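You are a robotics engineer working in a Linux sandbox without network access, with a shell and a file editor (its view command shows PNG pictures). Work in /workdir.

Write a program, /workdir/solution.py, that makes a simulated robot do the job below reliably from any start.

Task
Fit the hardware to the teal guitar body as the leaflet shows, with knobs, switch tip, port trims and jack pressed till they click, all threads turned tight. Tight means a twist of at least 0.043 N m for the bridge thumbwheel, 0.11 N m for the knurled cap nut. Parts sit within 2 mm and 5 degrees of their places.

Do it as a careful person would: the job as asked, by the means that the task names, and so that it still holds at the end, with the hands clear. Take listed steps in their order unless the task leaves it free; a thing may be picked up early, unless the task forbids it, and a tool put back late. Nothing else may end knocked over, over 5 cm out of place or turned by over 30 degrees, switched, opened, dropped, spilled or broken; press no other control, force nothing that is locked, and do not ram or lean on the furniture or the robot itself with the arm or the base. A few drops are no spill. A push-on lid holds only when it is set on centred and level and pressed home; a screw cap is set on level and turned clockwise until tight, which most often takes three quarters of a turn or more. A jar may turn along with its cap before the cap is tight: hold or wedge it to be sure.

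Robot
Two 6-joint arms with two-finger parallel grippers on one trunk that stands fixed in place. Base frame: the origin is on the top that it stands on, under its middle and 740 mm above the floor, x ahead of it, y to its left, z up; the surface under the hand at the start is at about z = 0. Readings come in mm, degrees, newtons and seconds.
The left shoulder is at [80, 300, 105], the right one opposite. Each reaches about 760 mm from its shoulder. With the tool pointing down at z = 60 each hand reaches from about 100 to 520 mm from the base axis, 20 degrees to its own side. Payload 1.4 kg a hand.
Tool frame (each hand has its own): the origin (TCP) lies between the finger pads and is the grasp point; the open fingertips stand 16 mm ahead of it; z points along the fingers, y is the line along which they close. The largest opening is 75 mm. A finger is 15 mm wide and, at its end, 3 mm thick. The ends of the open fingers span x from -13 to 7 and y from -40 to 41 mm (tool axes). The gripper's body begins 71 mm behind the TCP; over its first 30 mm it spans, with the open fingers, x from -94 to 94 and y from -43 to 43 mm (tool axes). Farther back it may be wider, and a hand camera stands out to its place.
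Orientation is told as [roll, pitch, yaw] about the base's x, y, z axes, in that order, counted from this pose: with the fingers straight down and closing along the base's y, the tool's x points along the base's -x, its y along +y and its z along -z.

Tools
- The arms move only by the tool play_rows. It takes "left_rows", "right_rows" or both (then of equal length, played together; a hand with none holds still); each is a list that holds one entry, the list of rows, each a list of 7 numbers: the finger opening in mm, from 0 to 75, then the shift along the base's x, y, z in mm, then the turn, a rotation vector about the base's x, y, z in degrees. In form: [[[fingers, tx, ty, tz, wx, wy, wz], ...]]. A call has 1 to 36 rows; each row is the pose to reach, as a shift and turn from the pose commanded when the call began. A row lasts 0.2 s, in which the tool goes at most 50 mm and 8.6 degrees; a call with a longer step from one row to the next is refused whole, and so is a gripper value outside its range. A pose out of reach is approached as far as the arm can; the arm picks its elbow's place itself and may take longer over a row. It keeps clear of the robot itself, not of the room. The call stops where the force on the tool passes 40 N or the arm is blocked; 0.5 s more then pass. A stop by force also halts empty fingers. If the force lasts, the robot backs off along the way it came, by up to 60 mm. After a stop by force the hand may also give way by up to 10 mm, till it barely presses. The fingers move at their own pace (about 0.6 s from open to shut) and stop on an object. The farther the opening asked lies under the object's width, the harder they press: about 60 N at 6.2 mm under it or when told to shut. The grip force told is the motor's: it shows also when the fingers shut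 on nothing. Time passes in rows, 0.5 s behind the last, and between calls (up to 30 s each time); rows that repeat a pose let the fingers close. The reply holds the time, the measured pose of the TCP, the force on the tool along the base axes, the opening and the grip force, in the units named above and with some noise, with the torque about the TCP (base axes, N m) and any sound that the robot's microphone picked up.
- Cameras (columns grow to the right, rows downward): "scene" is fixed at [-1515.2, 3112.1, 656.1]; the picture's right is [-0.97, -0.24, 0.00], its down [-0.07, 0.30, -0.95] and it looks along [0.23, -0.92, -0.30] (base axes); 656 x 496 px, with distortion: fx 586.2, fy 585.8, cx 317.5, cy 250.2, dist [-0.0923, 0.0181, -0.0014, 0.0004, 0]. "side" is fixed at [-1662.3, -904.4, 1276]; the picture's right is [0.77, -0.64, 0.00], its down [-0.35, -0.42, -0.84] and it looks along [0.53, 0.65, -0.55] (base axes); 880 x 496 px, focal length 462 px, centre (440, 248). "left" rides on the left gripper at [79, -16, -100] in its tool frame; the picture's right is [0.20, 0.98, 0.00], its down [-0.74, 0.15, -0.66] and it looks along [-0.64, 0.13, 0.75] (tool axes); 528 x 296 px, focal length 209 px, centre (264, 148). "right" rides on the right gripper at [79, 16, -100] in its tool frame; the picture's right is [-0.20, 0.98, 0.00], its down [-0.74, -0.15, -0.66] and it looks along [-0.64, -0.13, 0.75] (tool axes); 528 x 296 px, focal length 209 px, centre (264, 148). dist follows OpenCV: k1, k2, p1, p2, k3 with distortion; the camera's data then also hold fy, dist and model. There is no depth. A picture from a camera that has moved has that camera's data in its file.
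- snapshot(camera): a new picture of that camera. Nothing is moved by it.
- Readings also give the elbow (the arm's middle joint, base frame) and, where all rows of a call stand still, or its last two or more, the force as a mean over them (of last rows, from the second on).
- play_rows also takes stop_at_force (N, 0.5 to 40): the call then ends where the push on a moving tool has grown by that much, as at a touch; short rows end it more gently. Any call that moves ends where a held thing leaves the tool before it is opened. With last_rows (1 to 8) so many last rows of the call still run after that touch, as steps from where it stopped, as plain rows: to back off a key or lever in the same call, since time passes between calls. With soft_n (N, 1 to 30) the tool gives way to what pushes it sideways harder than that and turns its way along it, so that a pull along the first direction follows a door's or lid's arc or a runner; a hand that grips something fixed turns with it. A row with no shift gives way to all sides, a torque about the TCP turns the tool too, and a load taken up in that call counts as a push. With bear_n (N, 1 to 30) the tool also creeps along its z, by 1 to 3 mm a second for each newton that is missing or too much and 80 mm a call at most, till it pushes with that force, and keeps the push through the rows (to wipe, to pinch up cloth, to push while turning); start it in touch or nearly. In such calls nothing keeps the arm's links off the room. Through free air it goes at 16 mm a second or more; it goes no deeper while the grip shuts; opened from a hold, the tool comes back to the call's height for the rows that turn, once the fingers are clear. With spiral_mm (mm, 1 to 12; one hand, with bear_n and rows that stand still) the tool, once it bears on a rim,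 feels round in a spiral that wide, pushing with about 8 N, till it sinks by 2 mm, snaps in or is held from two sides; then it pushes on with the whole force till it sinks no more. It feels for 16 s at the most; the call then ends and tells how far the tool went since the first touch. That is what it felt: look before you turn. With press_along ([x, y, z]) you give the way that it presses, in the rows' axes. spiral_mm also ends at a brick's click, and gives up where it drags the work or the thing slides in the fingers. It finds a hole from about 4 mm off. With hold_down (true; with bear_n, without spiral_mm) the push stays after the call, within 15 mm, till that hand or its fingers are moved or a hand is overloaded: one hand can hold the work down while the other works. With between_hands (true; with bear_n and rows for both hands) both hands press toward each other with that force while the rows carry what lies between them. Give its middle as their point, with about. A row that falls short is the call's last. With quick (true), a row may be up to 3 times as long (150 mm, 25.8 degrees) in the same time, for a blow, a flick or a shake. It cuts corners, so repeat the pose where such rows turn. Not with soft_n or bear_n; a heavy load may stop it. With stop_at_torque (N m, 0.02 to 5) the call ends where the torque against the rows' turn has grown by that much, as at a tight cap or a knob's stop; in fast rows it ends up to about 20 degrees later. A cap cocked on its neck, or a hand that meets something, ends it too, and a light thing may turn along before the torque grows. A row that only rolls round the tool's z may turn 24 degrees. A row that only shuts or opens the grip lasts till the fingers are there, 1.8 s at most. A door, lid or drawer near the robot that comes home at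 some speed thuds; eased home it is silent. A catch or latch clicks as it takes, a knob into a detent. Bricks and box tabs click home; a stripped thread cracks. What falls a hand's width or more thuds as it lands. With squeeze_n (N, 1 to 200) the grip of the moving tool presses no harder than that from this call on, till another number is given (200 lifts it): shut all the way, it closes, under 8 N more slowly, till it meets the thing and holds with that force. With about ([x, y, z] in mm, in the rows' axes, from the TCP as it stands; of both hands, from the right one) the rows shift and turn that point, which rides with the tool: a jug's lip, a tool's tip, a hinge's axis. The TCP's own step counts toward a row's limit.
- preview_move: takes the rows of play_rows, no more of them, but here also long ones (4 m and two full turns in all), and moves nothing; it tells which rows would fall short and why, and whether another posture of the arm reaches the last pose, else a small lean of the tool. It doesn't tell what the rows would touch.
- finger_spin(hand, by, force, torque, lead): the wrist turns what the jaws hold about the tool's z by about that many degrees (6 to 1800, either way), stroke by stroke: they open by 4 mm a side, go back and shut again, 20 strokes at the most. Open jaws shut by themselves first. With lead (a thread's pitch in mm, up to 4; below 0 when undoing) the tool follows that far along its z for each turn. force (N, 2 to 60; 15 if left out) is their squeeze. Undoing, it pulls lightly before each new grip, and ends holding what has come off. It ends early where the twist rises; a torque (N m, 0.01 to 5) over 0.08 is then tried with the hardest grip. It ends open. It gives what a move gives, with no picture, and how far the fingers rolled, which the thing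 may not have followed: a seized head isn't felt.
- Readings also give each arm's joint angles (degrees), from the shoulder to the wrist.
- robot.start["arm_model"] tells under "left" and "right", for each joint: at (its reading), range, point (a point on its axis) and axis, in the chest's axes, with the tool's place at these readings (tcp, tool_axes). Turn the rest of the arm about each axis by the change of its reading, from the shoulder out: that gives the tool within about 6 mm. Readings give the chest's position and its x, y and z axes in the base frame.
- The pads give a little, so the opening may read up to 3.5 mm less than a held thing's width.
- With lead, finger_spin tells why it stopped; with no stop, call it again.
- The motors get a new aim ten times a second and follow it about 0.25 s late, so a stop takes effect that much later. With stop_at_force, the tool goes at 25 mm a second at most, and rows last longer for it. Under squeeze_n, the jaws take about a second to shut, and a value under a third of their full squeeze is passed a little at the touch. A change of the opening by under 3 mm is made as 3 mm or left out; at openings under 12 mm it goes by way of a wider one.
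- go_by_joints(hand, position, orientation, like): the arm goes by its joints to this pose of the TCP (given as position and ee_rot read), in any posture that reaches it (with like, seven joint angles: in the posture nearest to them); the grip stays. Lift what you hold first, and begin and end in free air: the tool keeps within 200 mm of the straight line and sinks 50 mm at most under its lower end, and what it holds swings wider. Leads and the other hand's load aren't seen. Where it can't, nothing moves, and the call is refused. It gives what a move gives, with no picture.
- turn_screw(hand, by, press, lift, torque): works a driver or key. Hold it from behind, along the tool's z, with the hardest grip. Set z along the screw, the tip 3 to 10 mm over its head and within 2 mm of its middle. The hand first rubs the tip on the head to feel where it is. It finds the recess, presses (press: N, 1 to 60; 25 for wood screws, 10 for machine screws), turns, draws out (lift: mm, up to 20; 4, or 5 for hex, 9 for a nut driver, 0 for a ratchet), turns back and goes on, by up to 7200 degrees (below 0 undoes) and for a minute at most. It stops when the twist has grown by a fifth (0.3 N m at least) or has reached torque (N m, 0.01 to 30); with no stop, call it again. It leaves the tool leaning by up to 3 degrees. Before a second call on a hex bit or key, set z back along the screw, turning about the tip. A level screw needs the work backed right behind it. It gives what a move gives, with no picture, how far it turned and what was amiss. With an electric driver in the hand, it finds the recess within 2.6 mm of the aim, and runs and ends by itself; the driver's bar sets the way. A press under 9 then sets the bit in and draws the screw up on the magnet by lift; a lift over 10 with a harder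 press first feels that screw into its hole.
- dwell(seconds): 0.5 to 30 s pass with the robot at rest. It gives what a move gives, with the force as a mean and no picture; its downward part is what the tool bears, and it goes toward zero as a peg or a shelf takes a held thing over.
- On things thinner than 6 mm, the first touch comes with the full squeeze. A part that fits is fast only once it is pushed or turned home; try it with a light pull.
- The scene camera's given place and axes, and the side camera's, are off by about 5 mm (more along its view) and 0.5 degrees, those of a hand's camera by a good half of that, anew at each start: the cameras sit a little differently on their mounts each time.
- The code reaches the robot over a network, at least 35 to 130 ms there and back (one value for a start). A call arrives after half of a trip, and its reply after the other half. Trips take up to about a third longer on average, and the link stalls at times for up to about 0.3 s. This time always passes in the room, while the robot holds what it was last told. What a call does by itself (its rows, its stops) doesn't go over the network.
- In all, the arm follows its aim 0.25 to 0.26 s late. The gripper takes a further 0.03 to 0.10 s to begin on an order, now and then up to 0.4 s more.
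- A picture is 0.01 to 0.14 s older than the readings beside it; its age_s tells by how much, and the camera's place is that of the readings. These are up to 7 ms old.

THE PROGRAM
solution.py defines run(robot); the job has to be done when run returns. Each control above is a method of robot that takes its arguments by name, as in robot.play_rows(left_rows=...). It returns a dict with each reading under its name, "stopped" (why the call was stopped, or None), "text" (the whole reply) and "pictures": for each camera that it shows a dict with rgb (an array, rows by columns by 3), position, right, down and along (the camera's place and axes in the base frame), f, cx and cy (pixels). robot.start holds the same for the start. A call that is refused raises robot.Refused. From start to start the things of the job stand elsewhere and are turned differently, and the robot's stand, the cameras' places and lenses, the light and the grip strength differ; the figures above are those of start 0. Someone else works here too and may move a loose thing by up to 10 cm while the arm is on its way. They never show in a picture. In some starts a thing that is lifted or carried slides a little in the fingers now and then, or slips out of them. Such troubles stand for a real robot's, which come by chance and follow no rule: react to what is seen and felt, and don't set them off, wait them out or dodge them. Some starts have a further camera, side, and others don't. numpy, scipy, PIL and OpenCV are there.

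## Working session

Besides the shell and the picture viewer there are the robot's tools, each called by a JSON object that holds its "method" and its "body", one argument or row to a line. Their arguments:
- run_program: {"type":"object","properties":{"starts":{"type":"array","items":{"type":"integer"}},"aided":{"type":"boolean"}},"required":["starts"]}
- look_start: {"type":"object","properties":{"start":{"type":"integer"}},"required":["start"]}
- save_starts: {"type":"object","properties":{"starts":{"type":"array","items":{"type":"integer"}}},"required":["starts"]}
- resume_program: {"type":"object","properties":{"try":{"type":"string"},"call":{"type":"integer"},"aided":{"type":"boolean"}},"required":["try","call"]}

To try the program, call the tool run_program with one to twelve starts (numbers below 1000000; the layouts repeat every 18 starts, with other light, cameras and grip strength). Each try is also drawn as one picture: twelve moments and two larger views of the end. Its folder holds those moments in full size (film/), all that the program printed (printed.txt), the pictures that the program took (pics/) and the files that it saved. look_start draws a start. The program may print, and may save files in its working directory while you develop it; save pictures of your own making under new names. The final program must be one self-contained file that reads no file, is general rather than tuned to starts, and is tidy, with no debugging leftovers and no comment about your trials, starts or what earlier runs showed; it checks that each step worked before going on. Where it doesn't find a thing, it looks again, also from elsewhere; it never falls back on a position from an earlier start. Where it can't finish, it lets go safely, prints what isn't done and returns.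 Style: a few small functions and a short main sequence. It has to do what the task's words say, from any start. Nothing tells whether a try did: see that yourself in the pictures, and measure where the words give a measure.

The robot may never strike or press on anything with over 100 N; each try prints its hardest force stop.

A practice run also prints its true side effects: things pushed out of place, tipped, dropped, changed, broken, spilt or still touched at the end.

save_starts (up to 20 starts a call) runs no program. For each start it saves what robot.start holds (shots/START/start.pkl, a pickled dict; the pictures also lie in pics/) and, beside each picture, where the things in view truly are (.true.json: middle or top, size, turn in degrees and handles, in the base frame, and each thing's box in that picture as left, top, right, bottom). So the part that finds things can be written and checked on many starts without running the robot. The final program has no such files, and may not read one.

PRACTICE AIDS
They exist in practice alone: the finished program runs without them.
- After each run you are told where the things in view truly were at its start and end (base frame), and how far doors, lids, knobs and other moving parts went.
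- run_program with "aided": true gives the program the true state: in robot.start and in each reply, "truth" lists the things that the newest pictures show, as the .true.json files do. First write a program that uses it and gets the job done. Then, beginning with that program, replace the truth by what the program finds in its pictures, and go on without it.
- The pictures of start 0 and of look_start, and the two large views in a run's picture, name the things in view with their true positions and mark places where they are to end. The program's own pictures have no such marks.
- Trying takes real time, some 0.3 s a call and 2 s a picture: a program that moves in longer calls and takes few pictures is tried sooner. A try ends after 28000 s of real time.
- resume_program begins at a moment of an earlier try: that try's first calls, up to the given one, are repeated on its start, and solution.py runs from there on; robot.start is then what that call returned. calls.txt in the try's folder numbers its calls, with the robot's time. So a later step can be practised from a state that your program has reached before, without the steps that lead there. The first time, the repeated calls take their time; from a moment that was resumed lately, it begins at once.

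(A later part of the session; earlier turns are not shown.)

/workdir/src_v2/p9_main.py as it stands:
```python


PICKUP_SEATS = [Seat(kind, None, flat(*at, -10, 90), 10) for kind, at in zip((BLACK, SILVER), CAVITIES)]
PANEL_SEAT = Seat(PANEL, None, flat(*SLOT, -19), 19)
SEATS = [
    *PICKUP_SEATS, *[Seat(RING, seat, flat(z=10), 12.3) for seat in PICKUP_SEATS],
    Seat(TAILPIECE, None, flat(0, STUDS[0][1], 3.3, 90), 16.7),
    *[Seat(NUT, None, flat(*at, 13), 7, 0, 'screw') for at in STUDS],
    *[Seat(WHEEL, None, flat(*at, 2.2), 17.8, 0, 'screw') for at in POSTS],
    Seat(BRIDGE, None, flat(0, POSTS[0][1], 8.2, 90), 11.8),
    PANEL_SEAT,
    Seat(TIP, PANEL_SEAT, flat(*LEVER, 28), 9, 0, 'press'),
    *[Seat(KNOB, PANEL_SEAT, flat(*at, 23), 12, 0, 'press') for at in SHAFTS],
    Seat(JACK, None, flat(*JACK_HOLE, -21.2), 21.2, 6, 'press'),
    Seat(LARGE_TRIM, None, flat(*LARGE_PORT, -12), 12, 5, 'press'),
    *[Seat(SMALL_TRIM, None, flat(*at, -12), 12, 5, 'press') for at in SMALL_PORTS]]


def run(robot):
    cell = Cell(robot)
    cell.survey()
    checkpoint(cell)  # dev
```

```bash
cd /workdir; cat src/p1_geo.py src/p2_shapes.py
```

```text
"""Fits the hardware to the teal guitar body, in the order of the leaflet.

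Lengths are in mm, angles in degrees, poses are 4 x 4 matrices. The world frame is the base frame.
Only the hand cameras are used.
"""
import copy
from dataclasses import dataclass, field

import cv2
import numpy as np
from numpy.linalg import inv
from scipy.linalg import block_diag
from scipy.spatial.transform import Rotation


class Trouble(Exception):
    """A step did not work."""


# ------------------------------------------------------------------------------------ poses

def pose(shift=(0, 0, 0), turn=(0, 0, 0)):
    """The pose of a shift and a rotation vector."""
    T = np.eye(4)
    T[:3, :3] = cv2.Rodrigues(np.radians(np.asarray(turn, float)))[0]
    T[:3, 3] = shift
    return T


def flat(x=0, y=0, z=0, yaw=0):
    return pose((x, y, z), (0, 0, yaw))


def twist(T):
    """Shift and rotation vector of a pose."""
    return np.concatenate([T[..., :3, 3], Rotation.from_matrix(T[..., :3, :3]).as_rotvec(degrees=True)], -1)


def adjoint(T):
    """The matrix that takes small twists from a pose's own axes to those that it is given in."""
    A = np.zeros(T.shape[:-2] + (6, 6))
    A[..., :3, :3] = A[..., 3:, 3:] = T[..., :3, :3]
    A[..., :3, 3:] = np.radians(np.cross(T[..., :3, 3:], T[..., :3, :3], axis=-2))
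    return A


def carry(T, points):
    """Points moved by a pose, or by each of a row of poses."""
    return np.asarray(points, float) @ T[..., :3, :3].swapaxes(-1, -2) + (T[:, None] if T.ndim > 2 else T)[..., :3, 3]


def step_to(A, B):
    """Shift and turn from pose A to pose B, in the axes that both are given in."""
    return np.r_[B[:3, 3] - A[:3, 3], twist(B @ inv(A))[3:]]


def stepped(T, step):
    out = pose(turn=step[3:]) @ T
    out[:3, 3] = T[:3, 3] + step[:3]
    return out


def yaw_of(T):
    return np.degrees(np.arctan2(T[1, 0], T[0, 0]))


def tilt_of(T):
    return np.degrees(np.arccos(np.clip(T[..., 2, 2], -1, 1)))


def norm(v):
    return np.linalg.norm(v, axis=-1)


def ramp(value, zero, one):
    return np.clip((value - zero) / (one - zero), 0, 1)


def raised_to(points, z):
    return np.concatenate([points, np.full(points.shape[:-1] + (1,), z)], -1)


def grid(*axes):
    return np.stack(np.meshgrid(*axes, indexing='ij'), -1).reshape(-1, len(axes))


# ------------------------------------------------------------------------------------ kinematics

DOWN = pose(turn=(0, 180, 0))
SHOULDERS = {'left': flat(60, 300, 105), 'right': flat(60, -300, 105)}
LOWEST = np.array([-148, -88, 22, -88, -88, -118])
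HIGHEST = np.array([148, 118, 175, 88, 88, 118])
LINKS = ((0, 0, 0), (20, 0, 0), (0, 0, 264), (245, 0, 60), (0, 0, -74), (0, 0, 0))
AXES = np.eye(3)[[2, 1, 1, 1, 0, 2]]
UPRIGHT = np.array([0, 0, 90, 90, 0, 0])
WRIST_TO_TOOL = flat(-44, 0, -166.3) @ DOWN


def chain(joints):
    """Poses of the six links and of the tool, seen from the shoulder, for rows of joint angles."""
    angles = np.radians(np.atleast_2d(joints) - UPRIGHT)
    frames, T = [], np.eye(4)
    for link, axis, angle in zip(LINKS, AXES, angles.T[:, :, None, None]):
        cross = np.cross(np.eye(3), axis)
        joint = np.tile(pose(link), (len(angle), 1, 1))
        joint[:, :3, :3] += np.sin(angle) * cross + (1 - np.cos(angle)) * cross @ cross
        T = T @ joint
        frames.append(T)
    return frames + [T @ WRIST_TO_TOOL]


def solve_joints(tools):
    """Joint angles for tool poses seen from the shoulder; where the arm is too short, it is stretched."""
    x, y, z, _ = np.moveaxis(tools @ inv(WRIST_TO_TOOL), (-2, -1), (0, 1))
    swing = np.arctan2(y[3], x[3])
    x, y = x * np.cos(swing) + y * np.sin(swing), y * np.cos(swing) - x * np.sin(swing)
    pitch = np.arctan2(x[2], z[2])
    out, up = x[3] + 74 * np.sin(pitch) - 20, z[3] + 74 * np.cos(pitch)
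    upper, fore = 264, np.hypot(245, 60)
    bend = np.arccos(np.clip((out ** 2 + up ** 2 - upper ** 2 - fore ** 2) / (2 * upper * fore), -1, 1))
    shoulder = np.arctan2(out, up) - np.arctan2(fore * np.sin(bend), upper + fore * np.cos(bend))
    elbow = bend + np.arctan2(60, 245)
    return np.degrees(np.stack([swing, shoulder, elbow, pitch + np.pi - shoulder - elbow,
                                -np.arcsin(np.clip(y[2], -1, 1)), np.arctan2(y[0], y[1])], -1))


def room_in(joints):
    """How far the joints are from their nearest limit."""
    return np.minimum(joints - LOWEST, HIGHEST - joints).min(-1)


def aimed(place, heading, tilt, bank=0):
    """The tool at a place, leaning by tilt toward heading, where its camera then looks too."""
    return flat(*place, heading) @ pose(turn=(0, -tilt, 0)) @ pose(turn=(bank, 0, 0)) @ DOWN


# ------------------------------------------------------------------------------------ shapes

# An edge's tone: how its inside differs from its outside in log brightness, redness and blueness,
# on the bench and on the teal lacquer.
ANY, LIGHT, DARK, GOLD, WARM, COOL = range(6)
TONES = np.array([[(0, 0, 0), (1, -0.5, 0.5), (-1, -1, 1), (0, 0.3, -0.7), (0, 0.7, 0), (0.3, -1, 1)],
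                  [(0, 0, 0), (0.6, 0.7, 0), (-0.6, 0.7, 0), (0, 0.5, -0.5), (0, 0.7, 0), (0.2, 0.8, 0)]])
GLARE = np.array([0.3, -0.6, 0])


@dataclass
class Piece:
    """A convex solid or a flat mark. Its outline in a picture is an edge, unless tone is None."""
    points: np.ndarray
    tone: int
    solid: bool = True


def block(x, y, half_x, half_y, corner, profile, tone):
    """A box with round corners; profile lists heights, or (height, inset) pairs."""
    rings, arc = [], np.linspace(0, 90, 4 if corner < 4 else 8)
    angles = np.radians(np.concatenate([arc + 90 * k for k in range(4)]))
    signs = np.repeat([(1, 1), (-1, 1), (-1, -1), (1, -1)], len(arc), axis=0)
    for level in profile:
        z, inset = level if isinstance(level, tuple) else (level, 0)
        ring = ((x, y) + signs * (half_x - corner, half_y - corner)
                + (corner - inset) * np.c_[np.cos(angles), np.sin(angles)])
        rings.append(np.c_[ring, np.full(len(ring), z)])
    return Piece(np.vstack(rings), tone, len(profile) > 1)


def drum(x, y, radius, profile, tone):
    return block(x, y, radius, radius, radius, profile, tone)


def shiny(piece):
    """A solid whose sides mirror what is around it, so that only its top face makes an edge."""
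    return [Piece(piece.points[piece.points[:, 2] == piece.points[:, 2].max()], piece.tone, False), Piece(piece.points, None)]


def poles(tone):
    return [drum(x, y, 2.4, [22.2], tone) for x, y in grid([-9.5, 9.5], range(-25, 26, 10))]


def trim(radius):
    return [drum(0, 0, radius, [(12, 1.2), 13.3, 13.9, (15, 1)], GOLD), drum(0, 0, radius - 3.2, [(0, 1), 1.5, 12], GOLD),
            drum(0, 0, radius - 5.8, [15], DARK)]


def sunk(shape, level):
    """What shows of a shape that is sunk into a surface at this height."""
    return [Piece(np.maximum(piece.points, (-999, -999, level)), piece.tone, piece.solid)
            for piece in shape if piece.points[:, 2].max() > level]


@dataclass
class Grip:
    """Where the fingertips go on a part at rest, and how wide it is there; heading 0 closes along y."""
    point: tuple
    heading: float
    width: float
    cost: float = 0


@dataclass(eq=False)
class Kind:
    """A sort of thing. It looks the same in so many turns about its z axis."""
    name: str
    shape: list
    turns: int
    grips: list = field(default_factory=list)

    def __post_init__(self):
        self.points = np.vstack([piece.points for piece in self.shape])
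        self.height, self.radius = self.points[:, 2].max(), norm(self.points[:, :2]).max()


ROUND = 24
BODY_TOP = 38
CAVITIES = [(0, 0), (0, -84)]
SLOT, JACK_HOLE = (-95.1, 48), (-137.1, 63)
LARGE_PORT, SMALL_PORTS = (108.1, 26), [(116.1, 65.1), (93.1, -18)]
POSTS, STUDS = [(37, 45), (-37, 45)], [(42, 100), (-42, 100)]
SHAFTS, LEVER = [(0, y) for y in (63.4, 32.4, 1.4, -29.6)], (0, -63.5)
OUTLINE = np.array([(129, -182), (110, -195), (-31, -183), (-98, -137), (-151, 6), (-160, 47), (-160, 74),
                    (-153, 103), (-138, 130), (-116, 151), (-92, 163), (-56, 171), (38, 172), (114, 154),
                    (140, 138), (157, 119), (172, 85), (173, 45), (135, -167)])

BODY = Kind('guitar body', [
    *[block(*at, 35.7, 20, 3, [0], WARM) for at in CAVITIES], block(*SLOT, 12.8, 75.6, 5, [0], WARM),
    *[drum(*at, 12.3, [0], WARM) for at in SMALL_PORTS], drum(*LARGE_PORT, 16.3, [0], WARM),
    drum(*JACK_HOLE, 7.6, [0], ANY),
    *[drum(*at, 6.1, [0, 2.2], WARM) for at in POSTS], *[drum(*at, 2.1, [2.2, 20], None) for at in POSTS],
    *[drum(*at, 7.1, [0, 3.3], WARM) for at in STUDS], *[drum(*at, 3, [3.3, 20], None) for at in STUDS],
    Piece(np.array([(*at, z) for at in OUTLINE for z in (-BODY_TOP, -0.1)]), None)], 1)
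BOARD = Kind('peg board', [block(0, 0, 20, 125, 1, [0, 14], GOLD), drum(0, 100, 7.5, [14], DARK)], 1)
PICKUP_GRIPS = [Grip((0, 0, 14), 90, 38), Grip((0, 0, 14), 0, 70, 60)]
BLACK = Kind('black pickup', [block(0, 0, 19, 34.8, 6, [2, 22], DARK), block(0, 0, 19, 35, 1, [0, 2], None), *poles(LIGHT)],
             2, PICKUP_GRIPS)
SILVER = Kind('silver pickup', [*shiny(block(0, 0, 19.1, 35, 4.3, [0, 22], LIGHT)), *poles(DARK)], 2, PICKUP_GRIPS)
RING = Kind('pickup ring', [block(0, 0, 23, 45.5, 3.3, [7.8], LIGHT), block(0, 0, 19.55, 35.35, 2, [7.8], DARK),
                            *[block(x, 0, 1.7, 43, 1, [0, 7.8], None) for x in (21.3, -21.3)],
                            *[block(0, y, 22, 5.1, 1, [0, 7.8], None) for y in (40.4, -40.4)]], 2, [Grip((0, 0, 2), 90, 46)])
TAILPIECE = Kind('tailpiece', [*shiny(block(0, 0, 9, 51, 9, [0, 8], COOL)), block(0, 0, 7.5, 30.5, 1.5, [8, 10.5, (12, 1.4)], None),
                               *[drum(0, y, 3.3, [8], DARK) for y in (42, -42)]], 2, [Grip((0, 0, 2), 90, 18)])
BRIDGE = Kind('bridge', [*shiny(block(0, 0, 6.5, 43.5, 6.5, [0, 8], GOLD)), block(0, 0, 3, 29, 1, [8, 12], None),
                         *[drum(0, y, 2.2, [8], DARK) for y in (37, -37)]], 2, [Grip((0, 0, 2), 90, 13)])
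PANEL = Kind('control panel', [
    *shiny(block(0, 0, 17.5, 88, 17.5, [18, 20], COOL)), block(0, 0, 11.8, 74.6, 5, [0, 18], None),
    *[drum(*at, 2.9, [22.5, 33.5, (34.7, 1.2)], GOLD) for at in SHAFTS], *[drum(*at, 5.7, [20, 22.5], DARK) for at in SHAFTS],
    drum(*LEVER, 7.8, [20, 23], DARK), drum(*LEVER, 4.5, [23, 26], ANY), drum(*LEVER, 1.7, [26, 37], None)], 1,
    [Grip((*SHAFTS[2], 24), heading, 6) for heading in range(0, 360, 30)])
KNOB = Kind('knob', [drum(0, 0, 9.45, [0, 14.4, (17, 1.2), (17.8, 2.4)], DARK)], ROUND, [Grip((0, 0, 6), 0, 19)])
NUT = Kind('cap nut', [drum(0, 0, 8, [0, 11.5, (13.6, 1)], ANY), drum(0, 0, 7, [13.6], ANY)], ROUND, [Grip((0, 0, 4), 0, 16)])
WHEEL = Kind('thumbwheel', [drum(0, 0, 8.8, [0, 5.5], GOLD), drum(0, 0, 2.7, [5.5], DARK), drum(0, 0, 8.8, [5.5], GOLD)], ROUND,
             [Grip((0, 0, 1), 0, 18)])
TIP = Kind('switch tip', [drum(0, 0, 4.9, [(0, 0.7), 9.3, 12.9, (15.7, 1.2), (16.5, 2.4)], GOLD)], ROUND,
           [Grip((0, 0, 4), 0, 10)])
JACK = Kind('jack', [drum(0, 0, 7.3, [(0, 0.8), 1.5, 21], ANY), drum(0, 0, 11, [21, 23.5], ANY),
                     drum(0, 0, 7.5, [23.5, 29.5], ANY), drum(0, 0, 2.9, [29.5], DARK)], ROUND, [Grip((0, 0, 18), 0, 22)])
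LARGE_TRIM = Kind('large port trim', trim(19.5), ROUND, [Grip((0, 0, 9), 0, 39)])
SMALL_TRIM = Kind('small port trim', trim(15.5), ROUND, [Grip((0, 0, 9), 0, 31)])
PEGS = [(kind, flat(0, y, 20)) for kind, y in zip((WHEEL, WHEEL, NUT, NUT, TIP), range(-100, 100, 40))]
COLOURS = {BOARD: (0.45, 0.24, -0.38), BLACK: (-0.42, 0.04, -0.04), SILVER: (0.35, 0.06, -0.07), RING: (0.2, 0.15, -0.2),
           TAILPIECE: (0.33, 0.05, -0.08), BRIDGE: (0.34, 0.17, -0.5), PANEL: (0.33, 0.04, -0.07), KNOB: (-0.6, 0.11, -0.08),
           NUT: (0.15, 0.1, -0.1), WHEEL: (0.4, 0.2, -0.5), TIP: (0.2, 0.43, -0.75), JACK: (0.1, 0.09, -0.09),
           LARGE_TRIM: (0, 0.15, -0.38), SMALL_TRIM: (0, 0.15, -0.38)}
STOCK = {BOARD: 1, BLACK: 1, SILVER: 1, RING: 2, TAILPIECE: 1, BRIDGE: 1, PANEL: 1, KNOB: 4, JACK: 1,
         LARGE_TRIM: 1, SMALL_TRIM: 2}


@dataclass(eq=False)
class Rest:
    """A way in which a kind of thing lies on the bench, with the grips that it then offers."""
    kind: Kind
    pose: np.ndarray
    turns: int
    grips: list


UPRIGHTS = {kind: Rest(kind, np.eye(4), kind.turns, kind.grips) for kind in (*STOCK, NUT, WHEEL, TIP)}
LYING_JACK = Rest(JACK, flat(z=9.7) @ pose(turn=(0, 80.5, 0)) @ flat(z=-15), 1,
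                  [Grip((7.2, 0, 5.5), heading, 22) for heading in (0, 180)])
RESTS = [*UPRIGHTS.values(), LYING_JACK]

# A finger in sections across z; each has its corners on the camera's side and on the far side.
FINGER = np.array([[(5.9, 0, 14.3), (5.9, 3, 14.3), (-6.3, 0, 14.3), (-6.3, 3, 14.3)],
                   [(5.8, 0, -11.2), (5.8, 7.3, -11.2), (-27.4, 0.6, -11.2), (-27.4, 7.3, -11.2)],
                   [(5.8, 3.1, -55), (5.8, 25.5, -55), (-69.6, 3.9, -55), (-69.6, 15, -55)]])
FINGERTIP = 16


def hand_shape(gap):
    """The fingers and the palm, as the hand's camera sees them."""
    finger, root = FINGER + (0, gap / 2, 0), grid([-70, 8], gap / 2 + np.array([3, 29]), [-53, -75])
    return [*[Piece(np.vstack(finger[k:k + 2]) * (1, side, 1), DARK) for side in (1, -1) for k in (0, 1)],
            *[Piece(root * (1, side, 1), None) for side in (1, -1)], Piece(grid([-94, -3], [-62, 62], [-85, -61]), None)]


def finger_points(gap):
    """Points all over the fingers."""
    points = []
    for z in (FINGERTIP, 12, 7, 1, -6, -15, -27, -41, -55):
        near, far = np.transpose([np.interp(-z, -FINGER[:, 0, 2], c) for c in FINGER.reshape(3, 12).T]).reshape(2, 2, 3)
        points.append(np.linspace(near, far, 6).reshape(-1, 3) * (1, 1, 0) + (0, gap / 2, z))
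    return np.vstack([np.vstack(points) * (1, side, 1) for side in (1, -1)])


def palm_points(side):
    """Points all over the gripper's body and its camera, which sits to one side."""
    across = side + np.linspace(-22, 22, 4)
    return np.vstack([grid(np.linspace(-94, 10, 7), np.linspace(-45, 45, 7), [-65, -100]),
                      grid([30, 55], across, [-100]), grid([80, 98], across, [-86]), grid([113], across, [-103, -125]),
                      grid([-80, -44, -8], [-35, 0, 35], [-130, -165, -200])])
```

```bash
cd /workdir; cat src/p6_arm.py src/p7_cell.py
```

```text
# ------------------------------------------------------------------------------------ the arms

SOFTNESS = np.array([0.13, 0.13, 0.13, 3.3, 3.3, 3.3])   # degrees that each joint yields to 1 N m
UNREAD_FLEX = 0.15                                       # mm that the tool seems to sink under 1 N


def read_pose(reply, name):
    T = flat(*reply[name + '_position'])
    T[:3, :3] = Rotation.from_euler('xyz', reply[name + '_ee_rot'], degrees=True).as_matrix()
    return T @ DOWN


def camera_pose(picture):
    T = flat(*picture['position'])
    T[:3, :3] = Rotation.from_matrix(np.array([picture[axis] for axis in ('right', 'down', 'along')]).T).as_matrix()
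    return T


@dataclass
class Load:
    """A part taken up from a rest; hold is its pose in the tool's frame, felt tells if a touch has confirmed that."""
    rest: Rest
    hold: np.ndarray
    width: float
    felt: bool = False

    @property
    def kind(self):
        return self.rest.kind


class Arm:
    """One arm. All poses that it takes and gives are true ones, as far as the gauge and the last look tell."""

    def __init__(self, robot, name):
        self.robot, self.name, self.side = robot, name, 1 if name == 'left' else -1
        mount = inv(read_pose(robot.start, name)) @ camera_pose(robot.start['pictures'][name])
        self.gauge = Gauge(SHOULDERS[name], mount)
        self.joints, self.ways, self.correction = np.zeros(6), np.zeros(6), np.eye(4)
        self.opening, self.load, self.clicks, self.cast = 75, None, 0, np.array([4.75, 0, 0])
        self.take(robot.start)

    def take(self, reply):
        self.reading, self.gap = read_pose(reply, self.name), reply[self.name + '_finger_gap']
        self.force, self.moment = np.array(reply[self.name + '_ft_force']), np.array(reply[self.name + '_moment'])
        self.clicks += any(sound in str(reply.get('heard')) for sound in ('snap', 'click'))
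        self.went_by(solve_joints(inv(self.gauge.shoulder) @ self.reading))

    def went_by(self, joints):
        """Follows which side of its play each joint is on."""
        self.ways, self.joints = np.clip(self.ways + (joints - self.joints) / 0.12, -1, 1), joints

    @property
    def tool(self):
        return self.correction @ self.gauge.frames(self.joints, self.ways)[-1, 0]

    @property
    def camera(self):
        return self.tool @ self.gauge.mount

    @property
    def part(self):
        return self.tool @ self.load.hold

    def view(self):
        """A new picture, with the hand itself left out."""
        view = View(self.robot.snapshot(camera=self.name)['pictures'][self.name], self.camera)
        if len(self.gauge.finger_sightings) < 8 and not self.load:
            self.see_fingers(view)
        view = view.behind([(hand_shape(self.gap), self.tool)], 2 if self.gauge.finger_sightings else 8)
        self.cast = view.balance(self.cast)
        return view

    def see_fingers(self, view):
        """Learns how the camera sits on the hand."""
        model = [(hand_shape(self.gap), self.tool)]
        match = fit(view, model, view.camera, (3, 3, 5, 0.3, 0.3, 0.3), (9, 6, 4, 3, 2, 1.5))
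        note('fingers', match.support, match.count, twist(inv(view.camera) @ match.move @ view.camera))  # dev
        if match.support > 0.5:
            self.gauge.finger_sightings.append((inv(match.move @ self.tool) @ view.camera, self.gauge.weight(match)))
            adjust([self.gauge], 3)
            view.camera = self.camera

    def play(self, steps, **options):
        """Plays shifts and turns from where the tool is; gives the reply."""
        rows = [[float(self.opening), *map(float, step)] for step in steps]
        try:
            reply = self.robot.play_rows(**{self.name + '_rows': [rows]}, **options)
        except self.robot.Refused as refusal:
            raise Trouble(f'a move was refused: {refusal}') from refusal
        self.take(reply)
        return reply

    def steps_by(self, path):
        return [step_to(self.reading, T) for T in self.gauge.shoulder @ chain(path)[-1]]

    def joints_for(self, tools):
        """The readings at which the tool will have these poses when it comes straight from here."""
        tools = inv(self.correction) @ tools
        ways = np.clip(self.ways + (self.gauge.joints_for(tools, self.ways) - self.joints) / 0.12, -1, 1)
        return self.gauge.joints_for(tools, ways)

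    def reach(self, tool, pace=12, **options):
        """Goes straight to a pose, by pace mm a row; gives the reply."""
        joints = self.joints_for(tool)
        if room_in(joints)[0] < -1.5:
            raise Trouble('a pose is out of reach')
        step = self.steps_by(joints)[0]
        count = int(min(max(norm(step[:3]) / pace, norm(step[3:]) / 5), 34)) + 1
        return self.play([step * min(k / count, 1) for k in range(1, count + 2)], **options)

    def rise(self, height):
        """Moves the command straight up or down, also while the tool presses on something."""
        self.check(self.reach(flat(z=height) @ self.tool, 6))

    def push(self, distance, give=3.3):
        """Lowers the tool by distance, or until it lags its command by give; gives the lag."""
        end, lag = self.tool[2, 3] - distance, 0
        while (left := self.tool[2, 3] - end) > 0.5 and lag < give - 0.7:
            step = max(min(left + 0.4, give - lag), 1.5)
            lag += step - self.tool[2, 3]
            self.rise(-step)
            lag = max(lag + self.tool[2, 3], -1)
            note('push', step, 'left', self.tool[2, 3] - end, 'lag', lag, self.force)  # dev
        return lag

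    def strained(self, tool, point, force):
        """The command under which the tool, held up in a pose, presses straight down at a point with a force."""
        joints = self.gauge.joints_for(inv(self.correction) @ tool, self.ways)[0]
        frames = self.gauge.frames(joints)[:6, 0]
        axes = np.einsum('jab,jb->ja', frames[:, :3, :3], AXES)
        joints = joints + SOFTNESS * (np.cross(point - frames[:, :3, 3], (0, 0, -force / 1000)) * axes).sum(1)
        return self.gauge.shoulder @ chain(joints)[-1][0]

    def press(self, point, most):
        """Presses down at a point, harder where nothing gives, up to a force or a click; then eases off."""
        start, clicks, force, command = self.tool, self.clicks, 7, self.reading

        def aim(height, push):
            target = self.strained(flat(z=self.tool[2, 3] - start[2, 3] + height) @ start, point, push)
            self.check(self.play([step_to(command, target) * share for share in (0.3, 0.6, 0.9, 1, 1)]))
            return target

        for _ in range(14):
            height = self.tool[2, 3]
            command = aim(-0.7, force)
            stalled = height - self.tool[2, 3] < 1.4
            note('press', force, self.tool[2, 3] - start[2, 3], step_to(start, self.tool)[:2], self.force, self.clicks - clicks)  # dev
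            if self.clicks > clicks or self.force[2] > 33 or stalled and force >= most:
                break
            force += 5 * stalled
        aim(1 + UNREAD_FLEX * force, 0)

    def settle(self, tool, tolerance=0.5, tries=5):
        """Goes to a pose and corrects till it is there."""
        for _ in range(tries):
            miss = step_to(self.tool, tool)
            size = norm(miss * (1, 1, 0.6, 0.8, 0.8, 0.8))
            if size < tolerance:
                break
            self.check(self.reach(stepped(self.tool, miss * (1 if size > 2 else 0.7))))

    def grip(self, opening, **options):
        self.opening = opening
        return self.play([np.zeros(6)], **options)

    def check(self, reply):
        if reply['stopped']:
            raise Trouble(f"the {self.name} arm was stopped: {reply['stopped']}")

    def above(self, joints, height):
        """The posture higher up: straight up where the arm can, else by its shoulder."""
        joints = np.ravel(joints)
        tool = self.gauge.frames(joints)[-1, 0]
        straight = self.gauge.joints_for(flat(z=height) @ tool)[0]
        lift = np.degrees(height / norm(tool[:2, 3] - self.gauge.shoulder[:2, 3]))
        return straight if room_in(straight) > 2 else joints - (0, lift, 0, 0, 0, 0)

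    def clearances(self, terrain, joints, gap, margin=Terrain.NARROW, loaded=True):
        """How far the fingers with their load, and the rest of the arm, are above the terrain in each posture."""
        frames = self.gauge.frames(joints)
        fingers = finger_points(gap)
        if self.load and loaded:
            fingers = np.vstack([fingers, carry(self.load.hold, self.load.kind.points[::3])])
        links = np.concatenate([carry(frames[2], np.linspace(0, (245, 0, 60), 7)), carry(frames[4], [(0, 0, 0)])], 1)
        return (terrain.clearance(carry(frames[-1], fingers), margin),
                np.minimum(terrain.clearance(carry(frames[-1], palm_points(-16 * self.side)), Terrain.WIDE),
                           terrain.clearance(links, Terrain.VERY_WIDE) - 40))

    def path_to(self, terrain, goal, margin=25):
        """A way by the joints that keeps above the terrain, arching no higher than it has to."""
        along = np.linspace(0, 1, 80)[:, None]
        for lift in (0, 5, 10, 16, 24, 35, 50):
            share = along if lift == 0 else along ** 2 * (3 - 2 * along)
            path = self.joints + share * (goal - self.joints)
            path[:, 1:2] -= lift * np.minimum(1.2 * np.sin(np.pi * along), 1)
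            clear = np.minimum(*self.clearances(terrain, path, max(self.gap, self.opening), Terrain.WIDE))
            needed = np.minimum(margin, np.minimum(clear[0] + 150 * along, clear[-1] + 150 * (1 - along)) - 4)[:, 0]
            if (clear >= needed).all() and room_in(path[1:]).min() > -2:
                return path
        raise Trouble('no free way was found')

    def follow(self, path, **options):
        """Moves along rows of joint angles, or till it is stopped; gives the last reply."""
        tools = chain(path)[-1]
        steps = twist(inv(tools[:-1]) @ tools[1:])
        rows = np.r_[0, np.cumsum(np.maximum(norm(steps[:, :3]) / 36, norm(steps[:, 3:]) / 6.8) + 1e-6)]
        count = int(rows[-1]) + 3
        at = np.interp(np.arange(1, count + 1), [0, 2, count - 2, count], [0, 1, rows[-1] - 1, rows[-1]]
                       if count > 4 else np.array([0, 2, count - 2, count]) * rows[-1] / count)
        path = np.array([np.interp(at, rows, column) for column in path.T]).T
        for part in np.array_split(path, count // 23 + 1):
            steps = self.steps_by(part)
            for joints in part[:-1]:
                self.went_by(joints)
            reply = self.play(steps + steps[-1:], **options)
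            if reply['stopped']:
                break
        return reply

    def travel(self, terrain, goal):
        self.correction = np.eye(4)
        self.check(self.follow(self.path_to(terrain, goal)))

    def pass_through(self, tools, **options):
        """Moves through a row of poses near the place last looked at; gives the last reply."""
        return self.follow(np.array([self.joints, *self.gauge.joints_for(inv(self.correction) @ tools, self.ways)]), **options)

    def lift(self, height):
        self.check(self.reach(self.correction @ self.gauge.frames(self.above(self.joints, height))[-1, 0]))

    def outlines(self):
        """The arm as solids that the other one has to keep off."""
        frames = self.gauge.frames(self.joints)[:, 0]
        box = grid(*[(-45, 45)] * 3)
        return [carry(frames[-1], np.vstack([palm_points(0), finger_points(75)])),
                *[np.vstack([a[:3, 3] + box, b[:3, 3] + box]) for a, b in zip(frames[1:4], frames[2:5])]]


# ------------------------------------------------------------------------------------ looking around

SURVEY_CELLS = raised_to(grid(np.arange(40, 720, 25), np.arange(-1000, 1001, 25)), 10)


def near(T, radius):
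    return ramp(norm(SURVEY_CELLS[:, :2] - T[:2, 3]), radius + 25, radius - 25)


def outlooks(arm, count=900):
    """Tool poses from which to look around, how well each shows each cell of the bench, and how fresh it is."""
    random, tools, covers = np.random.default_rng(0), [], []
    view = View(arm.robot.start['pictures'][arm.name], arm.gauge.mount).behind([(hand_shape(12), np.eye(4))], 14)
    while len(tools) < count:
        swing, radius, z, turn, tilt, bank = random.uniform((-70, 200, 120, -100, -35, -25), (100, 520, 260, 100, 30, 25))
        base = arm.gauge.shoulder @ flat(yaw=swing * arm.side)
        tool = aimed((*carry(base, (radius, 0, 0))[:2], z), swing * arm.side + turn, tilt, bank)
        if room_in(solve_joints(inv(arm.gauge.shoulder) @ tool)) > 8:
            view.camera = tool @ arm.gauge.mount
            rays = SURVEY_CELLS - view.camera[:3, 3]
            shown = view.shows(view.project(SURVEY_CELLS), 22) & (view.depth(SURVEY_CELLS) > 50)
            tools.append(tool)
            covers.append(shown * ramp(norm(rays), 540, 260) * ramp(-rays[:, 2] / norm(rays), 0.3, 0.6))
    return np.array(tools), np.array(covers, np.float32), np.ones(count)


class Cell:
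    """Both arms and what they know of the bench. One arm works at a time, the other is parked."""

    def __init__(self, robot):
        self.arms = [Arm(robot, name) for name in SHOULDERS]
        self.scene = Scene([arm.gauge for arm in self.arms])
        self.outlooks = {arm: outlooks(arm) for arm in self.arms}
        self.unseen, self.parked, self.fitted = np.ones(len(SURVEY_CELLS)), set(), {}

    @property
    def body(self):
        return self.scene.find(BODY)[0]

    def terrain(self, arm):
        """What an arm has to keep clear of, with the other one where it is parked."""
        return self.scene.terrain([solid for other in self.parked - {arm} for solid in other.outlines()])

    def park(self, arm):
        if arm not in self.parked:
            arm.travel(self.terrain(arm), np.array([100 * arm.side, 0, 90, 70, 0, 0]))
            self.parked.add(arm)

    def travel(self, arm, joints):
        for other in self.arms:
            if other is not arm:
                self.park(other)
        self.parked.discard(arm)
        arm.travel(self.terrain(arm), joints)

    def look(self, arm):
        """Takes a picture and learns all that it shows; gives the view and the places seen."""
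        arm.correction = np.eye(4)
        view = arm.view()
        around = view.behind([(arm.load.kind.shape, arm.part)], 5) if arm.load else view
        seen = self.scene.recognise(arm, around)
        self.scene.discover(arm, around, seen)
        view.camera = arm.camera
        note('look', arm.name, arm.joints, arm.gauge.camera_doubt(arm.joints), len(seen))  # dev
        dump(self, arm, view)  # dev
        return view, seen

    def look_out(self, arm, worth, least=0):
        """Looks from an outlook that is near and worth much, and more than least; gives the view."""
        tools, covers, fresh = self.outlooks[arm]
        joints, worth = arm.gauge.joints_for(tools), worth * fresh
        order = np.argsort(-worth * np.sqrt(arm.gauge.camera_doubt(joints)[1]) / (200 + norm(joints - arm.joints)))[:200]
        clear = np.minimum(*arm.clearances(self.terrain(arm), joints[order], 75, Terrain.WIDE))
        for best in order[(clear > 55) & (room_in(joints[order]) > 3) & (worth[order] > least)][:5]:
            fresh[best] *= 0.2
            try:
                arm.opening = arm.opening if arm.load else 75 if len(arm.gauge.finger_sightings) < 4 else 12
                self.travel(arm, joints[best])
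            except Trouble:
                continue
            view, _ = self.look(arm)
            self.unseen *= 1 - 0.95 * covers[best]
            return view
        return None

    def look_at(self, arm, wanted, least=0):
        return self.look_out(arm, self.outlooks[arm][1] @ wanted, least)

    def find_body(self):
        teal = np.zeros(len(SURVEY_CELLS))
        for arm in [self.arms[k // 3 % 2] for k in range(18)]:
            view = self.look_at(arm, (self.unseen + 0.1) * (SURVEY_CELLS[:, 0] > 150) + 20 * teal)
            if self.scene.find(BODY):
                return arm
            if view:
                pixels = view.project(SURVEY_CELLS)
                teal = np.where(view.shows(pixels), view.at(view.teal(), pixels), teal)
        raise Trouble('the guitar body was not found')

    def sweep(self, arm, wanted, least, done=lambda: False):
        """Looks over those of the wanted cells that were not seen lately."""
        for _ in range(14):
            if done() or not self.look_at(arm, self.unseen * wanted, least):
                break

    def study_islands(self, done, around, radius):
        """Looks at each unexplained patch within a radius so that all of it is in the picture."""
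        tried = np.zeros((0, 2))
        while not done() and len(tried) < 16:
            choices = []
            for island in self.scene.islands():
                tries = (norm(tried - island.mean(0)) < 50).sum()
                wanted = (norm(SURVEY_CELLS[:, None, :2] - island).min(1) < 20) & (near(around, radius + 40) > 0)
                for arm in self.arms if tries < 3 and wanted.any() else []:
                    worth = self.outlooks[arm][1][:, wanted].min(1)
                    urge = worth.max() * min(len(island), 12) * 0.3 ** tries * (1 if arm in self.parked else 2)
                    choices.append((urge, arm, worth, island.mean(0)))
            if not choices:
                break
            _, arm, worth, middle = max(choices, key=lambda choice: choice[0])
            note('island', middle, worth.max())  # dev
            tried = np.vstack([tried, middle])
            self.look_out(arm, worth ** 2)

    def survey(self):
        """Finds the body, gauges each arm by it, and looks the bench over."""
        first = self.find_body()
        self.unseen[:] = 1
        for arm in sorted(self.arms, key=lambda arm: arm is not first):
            for _ in range(10):
                if sum(sighting[0] is self.body.place for sighting in arm.gauge.sightings) < 5:
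                    self.look_at(arm, near(self.body.pose, 130))
            self.sweep(arm, near(self.body.pose, 680) * (0.2 + 0.8 * (SURVEY_CELLS[:, 1] * arm.side > 0)), 5)
        self.study_islands(lambda: not any(map(self.scene.lacking, STOCK)), self.body.pose, 900)

    def search(self, kind, around):
        """Looks for a loose thing in ever wider circles around a pose, then at all unexplained patches."""
        def done():
            return bool(self.scene.loose(kind))

        for radius in (130, 330, 1500):
            self.unseen[:] = 1
            for arm in sorted(self.arms, key=lambda arm: (arm in self.parked, -arm.side * around[1, 3])):
                self.sweep(arm, near(around, radius), 4, done)
            self.study_islands(done, around, radius)
        if not done():
            raise Trouble(f'no {kind.name} was found')
```

```bash
cd /workdir; cat src/p8a_plan.py src/p9_main.py dev/wrap.py dev/x1.py
```

```text
# ------------------------------------------------------------------------------------ planning

TILTS = (0, 7, 14, 21, 28, 34, 39, 43, 47, 50, -10, -20, -28, -35, -41)
NO_WAY = 1e6


def turned(T, turns):
    return np.array([T @ flat(yaw=yaw) for yaw in np.arange(turns) * 360 / turns])


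def opened(width, by):
    return np.minimum(width + by, 75)


def holds_of(grips, lying=np.eye(4)):
    """The ways to hold a resting part: its poses in the tool's frame, its widths there, and their costs."""
    rows = [(inv(aimed(grip.point, grip.heading, tilt) @ flat(-np.clip(tilt / 4, -4, 4.5), 0, -FINGERTIP)) @ lying,
             grip.width, grip.cost) for grip in grips for tilt in TILTS]
    return map(np.array, zip(*rows))


def costs_of(arm, terrain, parts, holds, gaps):
    """How hard it is for an arm to have a part at each of these poses in each of these holds."""
    tools = parts[:, None] @ inv(holds)
    lean, gaps = 180 - tilt_of(tools), np.broadcast_to(gaps, len(holds))
    costs = np.full(lean.shape, NO_WAY)
    for gap in set(gaps):
        index = np.nonzero((gaps == gap) & (lean < 62) & (abs(tools[..., 2, 1]) < 0.2))
        joints = arm.gauge.joints_for(tools[index])
        room = room_in(joints)
        index, joints, room = tuple(np.array(index)[:, room > 1]), joints[room > 1], room[room > 1]
        if len(joints):
            fingers, palm = arm.clearances(terrain, joints, gap, loaded=False)
            snug = arm.clearances(terrain, joints, gap + 6, loaded=False)[0] < -1.5
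            costs[index] = (0.3 * lean[index] + 0.02 * lean[index] ** 2 + 60 * ramp(room, 18, 0) ** 2 + 30 * snug
                            + 40 * ramp(palm, 25, 0) + NO_WAY * ((fingers < -1.5) | (palm < 3)))
    return costs


def slant_of(arm, parts, holds):
    """How flatly the hand's camera looks at a held part: run over drop."""
    rays = (parts[:, None] @ inv(holds) @ arm.gauge.mount - parts[:, None])[..., :3, 3]
    return norm(rays[..., :2]) / np.maximum(rays[..., 2], 20)


def free_stops(terrain, rest):
    """Poses in which a part could rest on the bench with room for the fingers, in all turns at each spot."""
    spots = raised_to(grid(np.arange(60, 500, 36), np.arange(-720, 721, 36)), 0)
    around = raised_to(grid(*[np.linspace(-1, 1, 7)] * 2), 0)
    around = around[norm(around) < 1.1] * (rest.kind.radius + 14)
    spots = spots[terrain.clearance(spots[:, None] + around, Terrain.WIDE) > -0.5]
    spots = spots[np.random.default_rng(0).permutation(len(spots))[:110]]
    return np.concatenate([turned(flat(*spot), ROUND) @ rest.pose for spot in spots])


@dataclass
class Plan:
    """A move of a thing by an arm: it is held as if turned by source, and goes to target, its goal if direct."""
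    cost: float
    arm: Arm
    thing: Thing
    source: np.ndarray
    load: Load
    target: np.ndarray
    direct: bool


def plan_move(cell, thing, goal):
    """The easiest move that takes a part to its goal, or else to a spot from where that is easier."""
    kind, rest = thing.kind, thing.rest
    holds, widths, extras = holds_of(rest.grips, rest.pose)
    sources, goals = turned(thing.pose @ inv(rest.pose), rest.turns) @ rest.pose, turned(goal, kind.turns)
    terrains = {arm: cell.terrain(arm) for arm in cell.arms}
    picks = {arm: costs_of(arm, terrains[arm], sources, holds, opened(widths, 13)) + extras for arm in cell.arms}
    puts = {arm: 1.5 * costs_of(arm, terrains[arm], goals, holds, opened(widths, 9))
            + 35 * np.maximum(slant_of(arm, goals, holds) - 0.84, 0) for arm in cell.arms}

    def best(arm, targets, costs, direct):
        total = costs + picks[arm].min(0)
        target, hold = np.unravel_index(total.argmin(), total.shape)
        source = sources[picks[arm][:, hold].argmin()]
        return Plan(total.min(), arm, thing, inv(thing.pose) @ source, Load(rest, holds[hold], widths[hold]),
                    targets[target], direct)

    plans = [best(arm, goals, puts[arm], True) for arm in cell.arms]
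    if min(plan.cost for plan in plans) > 110:
        stops = free_stops(terrains[cell.arms[0]], rest)
        costs = {arm: costs_of(arm, terrains[arm], stops, holds, opened(widths, 13)) for arm in cell.arms}
        onward = np.min([(costs[arm] + extras + puts[arm].min(0)).min(1) for arm in cell.arms], 0)
        onward = np.tile(onward.reshape(-1, rest.turns, ROUND // rest.turns).min(1), rest.turns).reshape(-1, 1)
        plans += [best(arm, stops, costs[arm] + onward + 60, False) for arm in cell.arms]
    return min(plans, key=lambda plan: plan.cost)


def plan_aside(cell, arm):
    """A near pose on the bench in which the held part can be put down."""
    terrain = cell.terrain(arm)
    stops = free_stops(terrain, arm.load.rest)
    costs = costs_of(arm, terrain, stops, arm.load.hold[None], opened(arm.load.width, 13))[:, 0]
    return stops[np.argmin(costs + 0.1 * norm(stops[:, :3, 3] - arm.part[:3, 3]))]


STRIDE = 4   # degrees between neighbouring stances


def stances(cell, T, grip, gap):
    """For each arm and tilt: the tool's poses for a grip, clockwise round the upright axis of T, and their costs."""
    holds, _, _ = holds_of([grip])
    parts = turned(T, 360 // STRIDE)[::-1]
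    for arm in cell.arms:
        costs = costs_of(arm, cell.terrain(arm), parts, holds, gap)
        yield from ((arm, parts @ inv(hold), column) for hold, column in zip(holds, costs.T))


def plan_tap(cell, top):
    """The arm and the tool's pose with which the shut fingers best press on a point."""
    arm, tools, costs = min(stances(cell, top, Grip((0, 0, 1), 0, 0), 0), key=lambda stance: stance[2].min())
    if costs.min() >= NO_WAY:
        raise Trouble('there is no room to press')
    return arm, tools[costs.argmin()]


def plan_stroke(cell, thing):
    """The arm and the row of tool poses that make the longest easy stroke on a nut."""
    runs, grip = [], thing.kind.grips[0]
    for arm, tools, costs in stances(cell, thing.pose, grip, opened(grip.width, 9)):
        for first in range(len(costs)):
            index = np.arange(first, first + 200 // STRIDE) % len(costs)
            index = index[:np.argmax(np.r_[costs[index], NO_WAY] > 150)]
            runs.append((np.sum(1 / (1 + costs[index] / 60)), arm, tools[index]))
    _, arm, tools = max(runs, key=lambda run: run[0])
    if len(tools) < 5:
        raise Trouble(f'there is no room to turn the {thing.kind.name}')
    return arm, tools


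# ------------------------------------------------------------------------------------ the job

PICKUP_SEATS = [Seat(kind, None, flat(*at, -10, 90), 10, 2.5, lay_in) for kind, at in zip((BLACK, SILVER), CAVITIES)]
PANEL_SEAT = Seat(PANEL, None, flat(*SLOT, -18), 18, 2.5, lay_in)
SEATS = [
    *PICKUP_SEATS,
    *[Seat(RING, seat, flat(z=10), 12, 2.5, lay_in) for seat in PICKUP_SEATS],
    Seat(TAILPIECE, None, flat(0, STUDS[0][1], 3.3, 90), 16.7, 2.5, lay_in),
    *[Seat(NUT, None, flat(*at, 11.2), 8.8, 7.4, screw_on) for at in STUDS],
    *[Seat(WHEEL, None, flat(*at, 2.2), 17.8, 5.5, screw_on) for at in POSTS],
    Seat(BRIDGE, None, flat(0, POSTS[0][1], 7.8, 90), 12.2, 2.5, lay_in),
    PANEL_SEAT,
    Seat(TIP, PANEL_SEAT, flat(*LEVER, 26), 11, 8, click_in),
    *[Seat(KNOB, PANEL_SEAT, flat(*at, 22.3), 12.4, 9.4, click_in) for at in SHAFTS],
    Seat(JACK, None, flat(*JACK_HOLE, -21), 21, 14, click_in, 6),
    Seat(LARGE_TRIM, None, flat(*LARGE_PORT, -12), 12, 9, click_in, 5),
    *[Seat(SMALL_TRIM, None, flat(*at, -12), 12, 9, click_in, 5) for at in SMALL_PORTS]]


def run(robot):
    cell = Cell(robot)
    cell.survey()
    checkpoint(cell)  # dev


# ======== development wrapper
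import pickle as _pk, time as _time, os as _os, traceback as _tb, zlib as _zl
_LOG, _TXT, _DUMPS, _T0 = [], [], [], _time.time()
_STATE = dict(base=0, resume=RESUME_FILE)


def _fmt(v):
    if isinstance(v, np.ndarray): return '[' + ' '.join(_fmt(x) for x in v) + ']'
    if isinstance(v, (float, np.floating)): return '%.2f' % v if abs(v) < 10 else '%.1f' % v
    if isinstance(v, (tuple, list)): return '(' + ' '.join(_fmt(x) for x in v) + ')'
    return str(v)


def note(*a):
    _TXT.append('%d %s' % (_STATE['base'] + len(_LOG) - 1, ' '.join(map(_fmt, a))))


def dump(cell, arm, view, **more):
    things = [(t.kind.name, t.pose, t.rest is not None, None if t.shape is None else min(p.points[:, 2].min() for p in t.shape)) for t in cell.scene.things]
    _DUMPS.append(dict(call=_STATE['base'] + len(_LOG) - 1, arm=arm.name, camera=view.camera, tool=arm.tool, gap=arm.gap, things=things, joints=arm.joints,
                       load=arm.load and (arm.load.kind.name, arm.load.hold), **more))


class _Pick(_pk.Pickler):
    def persistent_id(self, o):
        if isinstance(o, _Robot) or o is _STATE.get('robot'): return ('robot',)
        if isinstance(o, Kind): return ('kind', o.name)
        if isinstance(o, Seat): return ('seat', SEATS.index(o))
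        if isinstance(o, Rest): return ('rest', RESTS.index(o))
        if isinstance(o, type) and o.__name__ in _OWN: return ('class', o.__name__)
        if isinstance(o, dict) and o is _STATE.get('outlooks'): return ('outlooks',)


class _Unpick(_pk.Unpickler):
    def persistent_load(self, p):
        if p[0] == 'robot': return _STATE['robot']
        if p[0] == 'kind': return next(k for k in globals().values() if isinstance(k, Kind) and k.name == p[1])
        if p[0] == 'seat': return SEATS[p[1]]
        if p[0] == 'rest': return RESTS[p[1]]
        if p[0] == 'class': return globals()[p[1]]


_OWN = [k for k, v in list(globals().items()) if isinstance(v, type) and v.__module__ == Trouble.__module__]


def checkpoint(cell, name=''):
    n = _STATE['base'] + len(_LOG) - 1
    _STATE['outlooks'] = cell.outlooks
    note('CHECKPOINT', name, 'real %.0f' % (_time.time() - _T0), 'cpu %.0f' % _time.process_time())
    with open('ck%04d.pkl' % n, 'wb') as f: _Pick(f).dump(cell)


def restore(path, robot):
    _STATE['robot'] = robot
    import io
    cell = _Unpick(io.BytesIO(path) if isinstance(path, bytes) else open(path, 'rb')).load()
    if robot is not None:
        robot.start = dict(robot.start, pictures={n: dict(rgb=np.zeros((296, 528, 3), np.uint8), f=209, cx=264, cy=148) for n in SHOULDERS})
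        cell.outlooks = {a: outlooks(a) for a in cell.arms}
    return cell


class _Robot:
    def __init__(self, robot):
        self._robot, self.start, self.Refused = robot, robot.start, robot.Refused
        self._keep('start', {}, robot.start)

    def _keep(self, name, k, r):
        r = dict(r); r['pictures'] = {c: {a: b for a, b in p.items() if a != 'rgb'} for c, p in r.get('pictures', {}).items()}
        _LOG.append((name, k, r))
        extra = [l for l in r.get('text', '').split('\n') if name != 'start' and name != 'snapshot' and not l.startswith(('time', 'left_', 'right_', 'chest', 'head pan')) and 'joints allow' not in l]
        if extra: note('TEXT', name, ' | '.join(extra)[:400])

    def __getattr__(self, name):
        def call(**k):
            r = getattr(self._robot, name)(**k)
            self._keep(name, k, r)
            return r
        return call


_run = run


def run(robot):
    import builtins
    def _print(*a):
        note('PRINT', *a); builtins.print(*a)
    globals()['print'] = _print
    try:
        robot = _STATE['robot'] = _Robot(robot)
        if _STATE['resume']:
            _STATE['base'] = RESUME_CALL
            resumed(restore(_STATE['resume'], robot))
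        else:
            (globals().get('trial') or _run)(robot)
    except BaseException:
        builtins.print(_tb.format_exc()[-700:]); note(_tb.format_exc())
    finally:
        note('END real %.0f cpu %.0f' % (_time.time() - _T0, _time.process_time()))
        _pk.dump((_STATE['base'], _LOG, _DUMPS), open('log.pkl', 'wb'))
        open('log.txt', 'w').write('\n'.join(_TXT) + '\n')
def trial(robot):
    cell = Cell(robot)
    cell.survey()
    checkpoint(cell, 'survey')
    resumed(cell)


def resumed(cell):
    for k, seat in enumerate(SEATS):
        if seat in cell.fitted or seat.host and seat.host not in cell.fitted: continue
        try:
            if not fit_part(cell, seat): print('unconfirmed', seat.kind.name)
        except Trouble as t:
            print('FAILED', t)
            for arm in cell.arms:
                if arm.load:
                    arm.lift(40); cell.park(arm); release(arm)
        checkpoint(cell, seat.kind.name)
    arm = cell.arms[0]
    for _ in range(2): cell.look_at(arm, near(cell.body.pose, 130))
    for arm in cell.arms: cell.park(arm)
```

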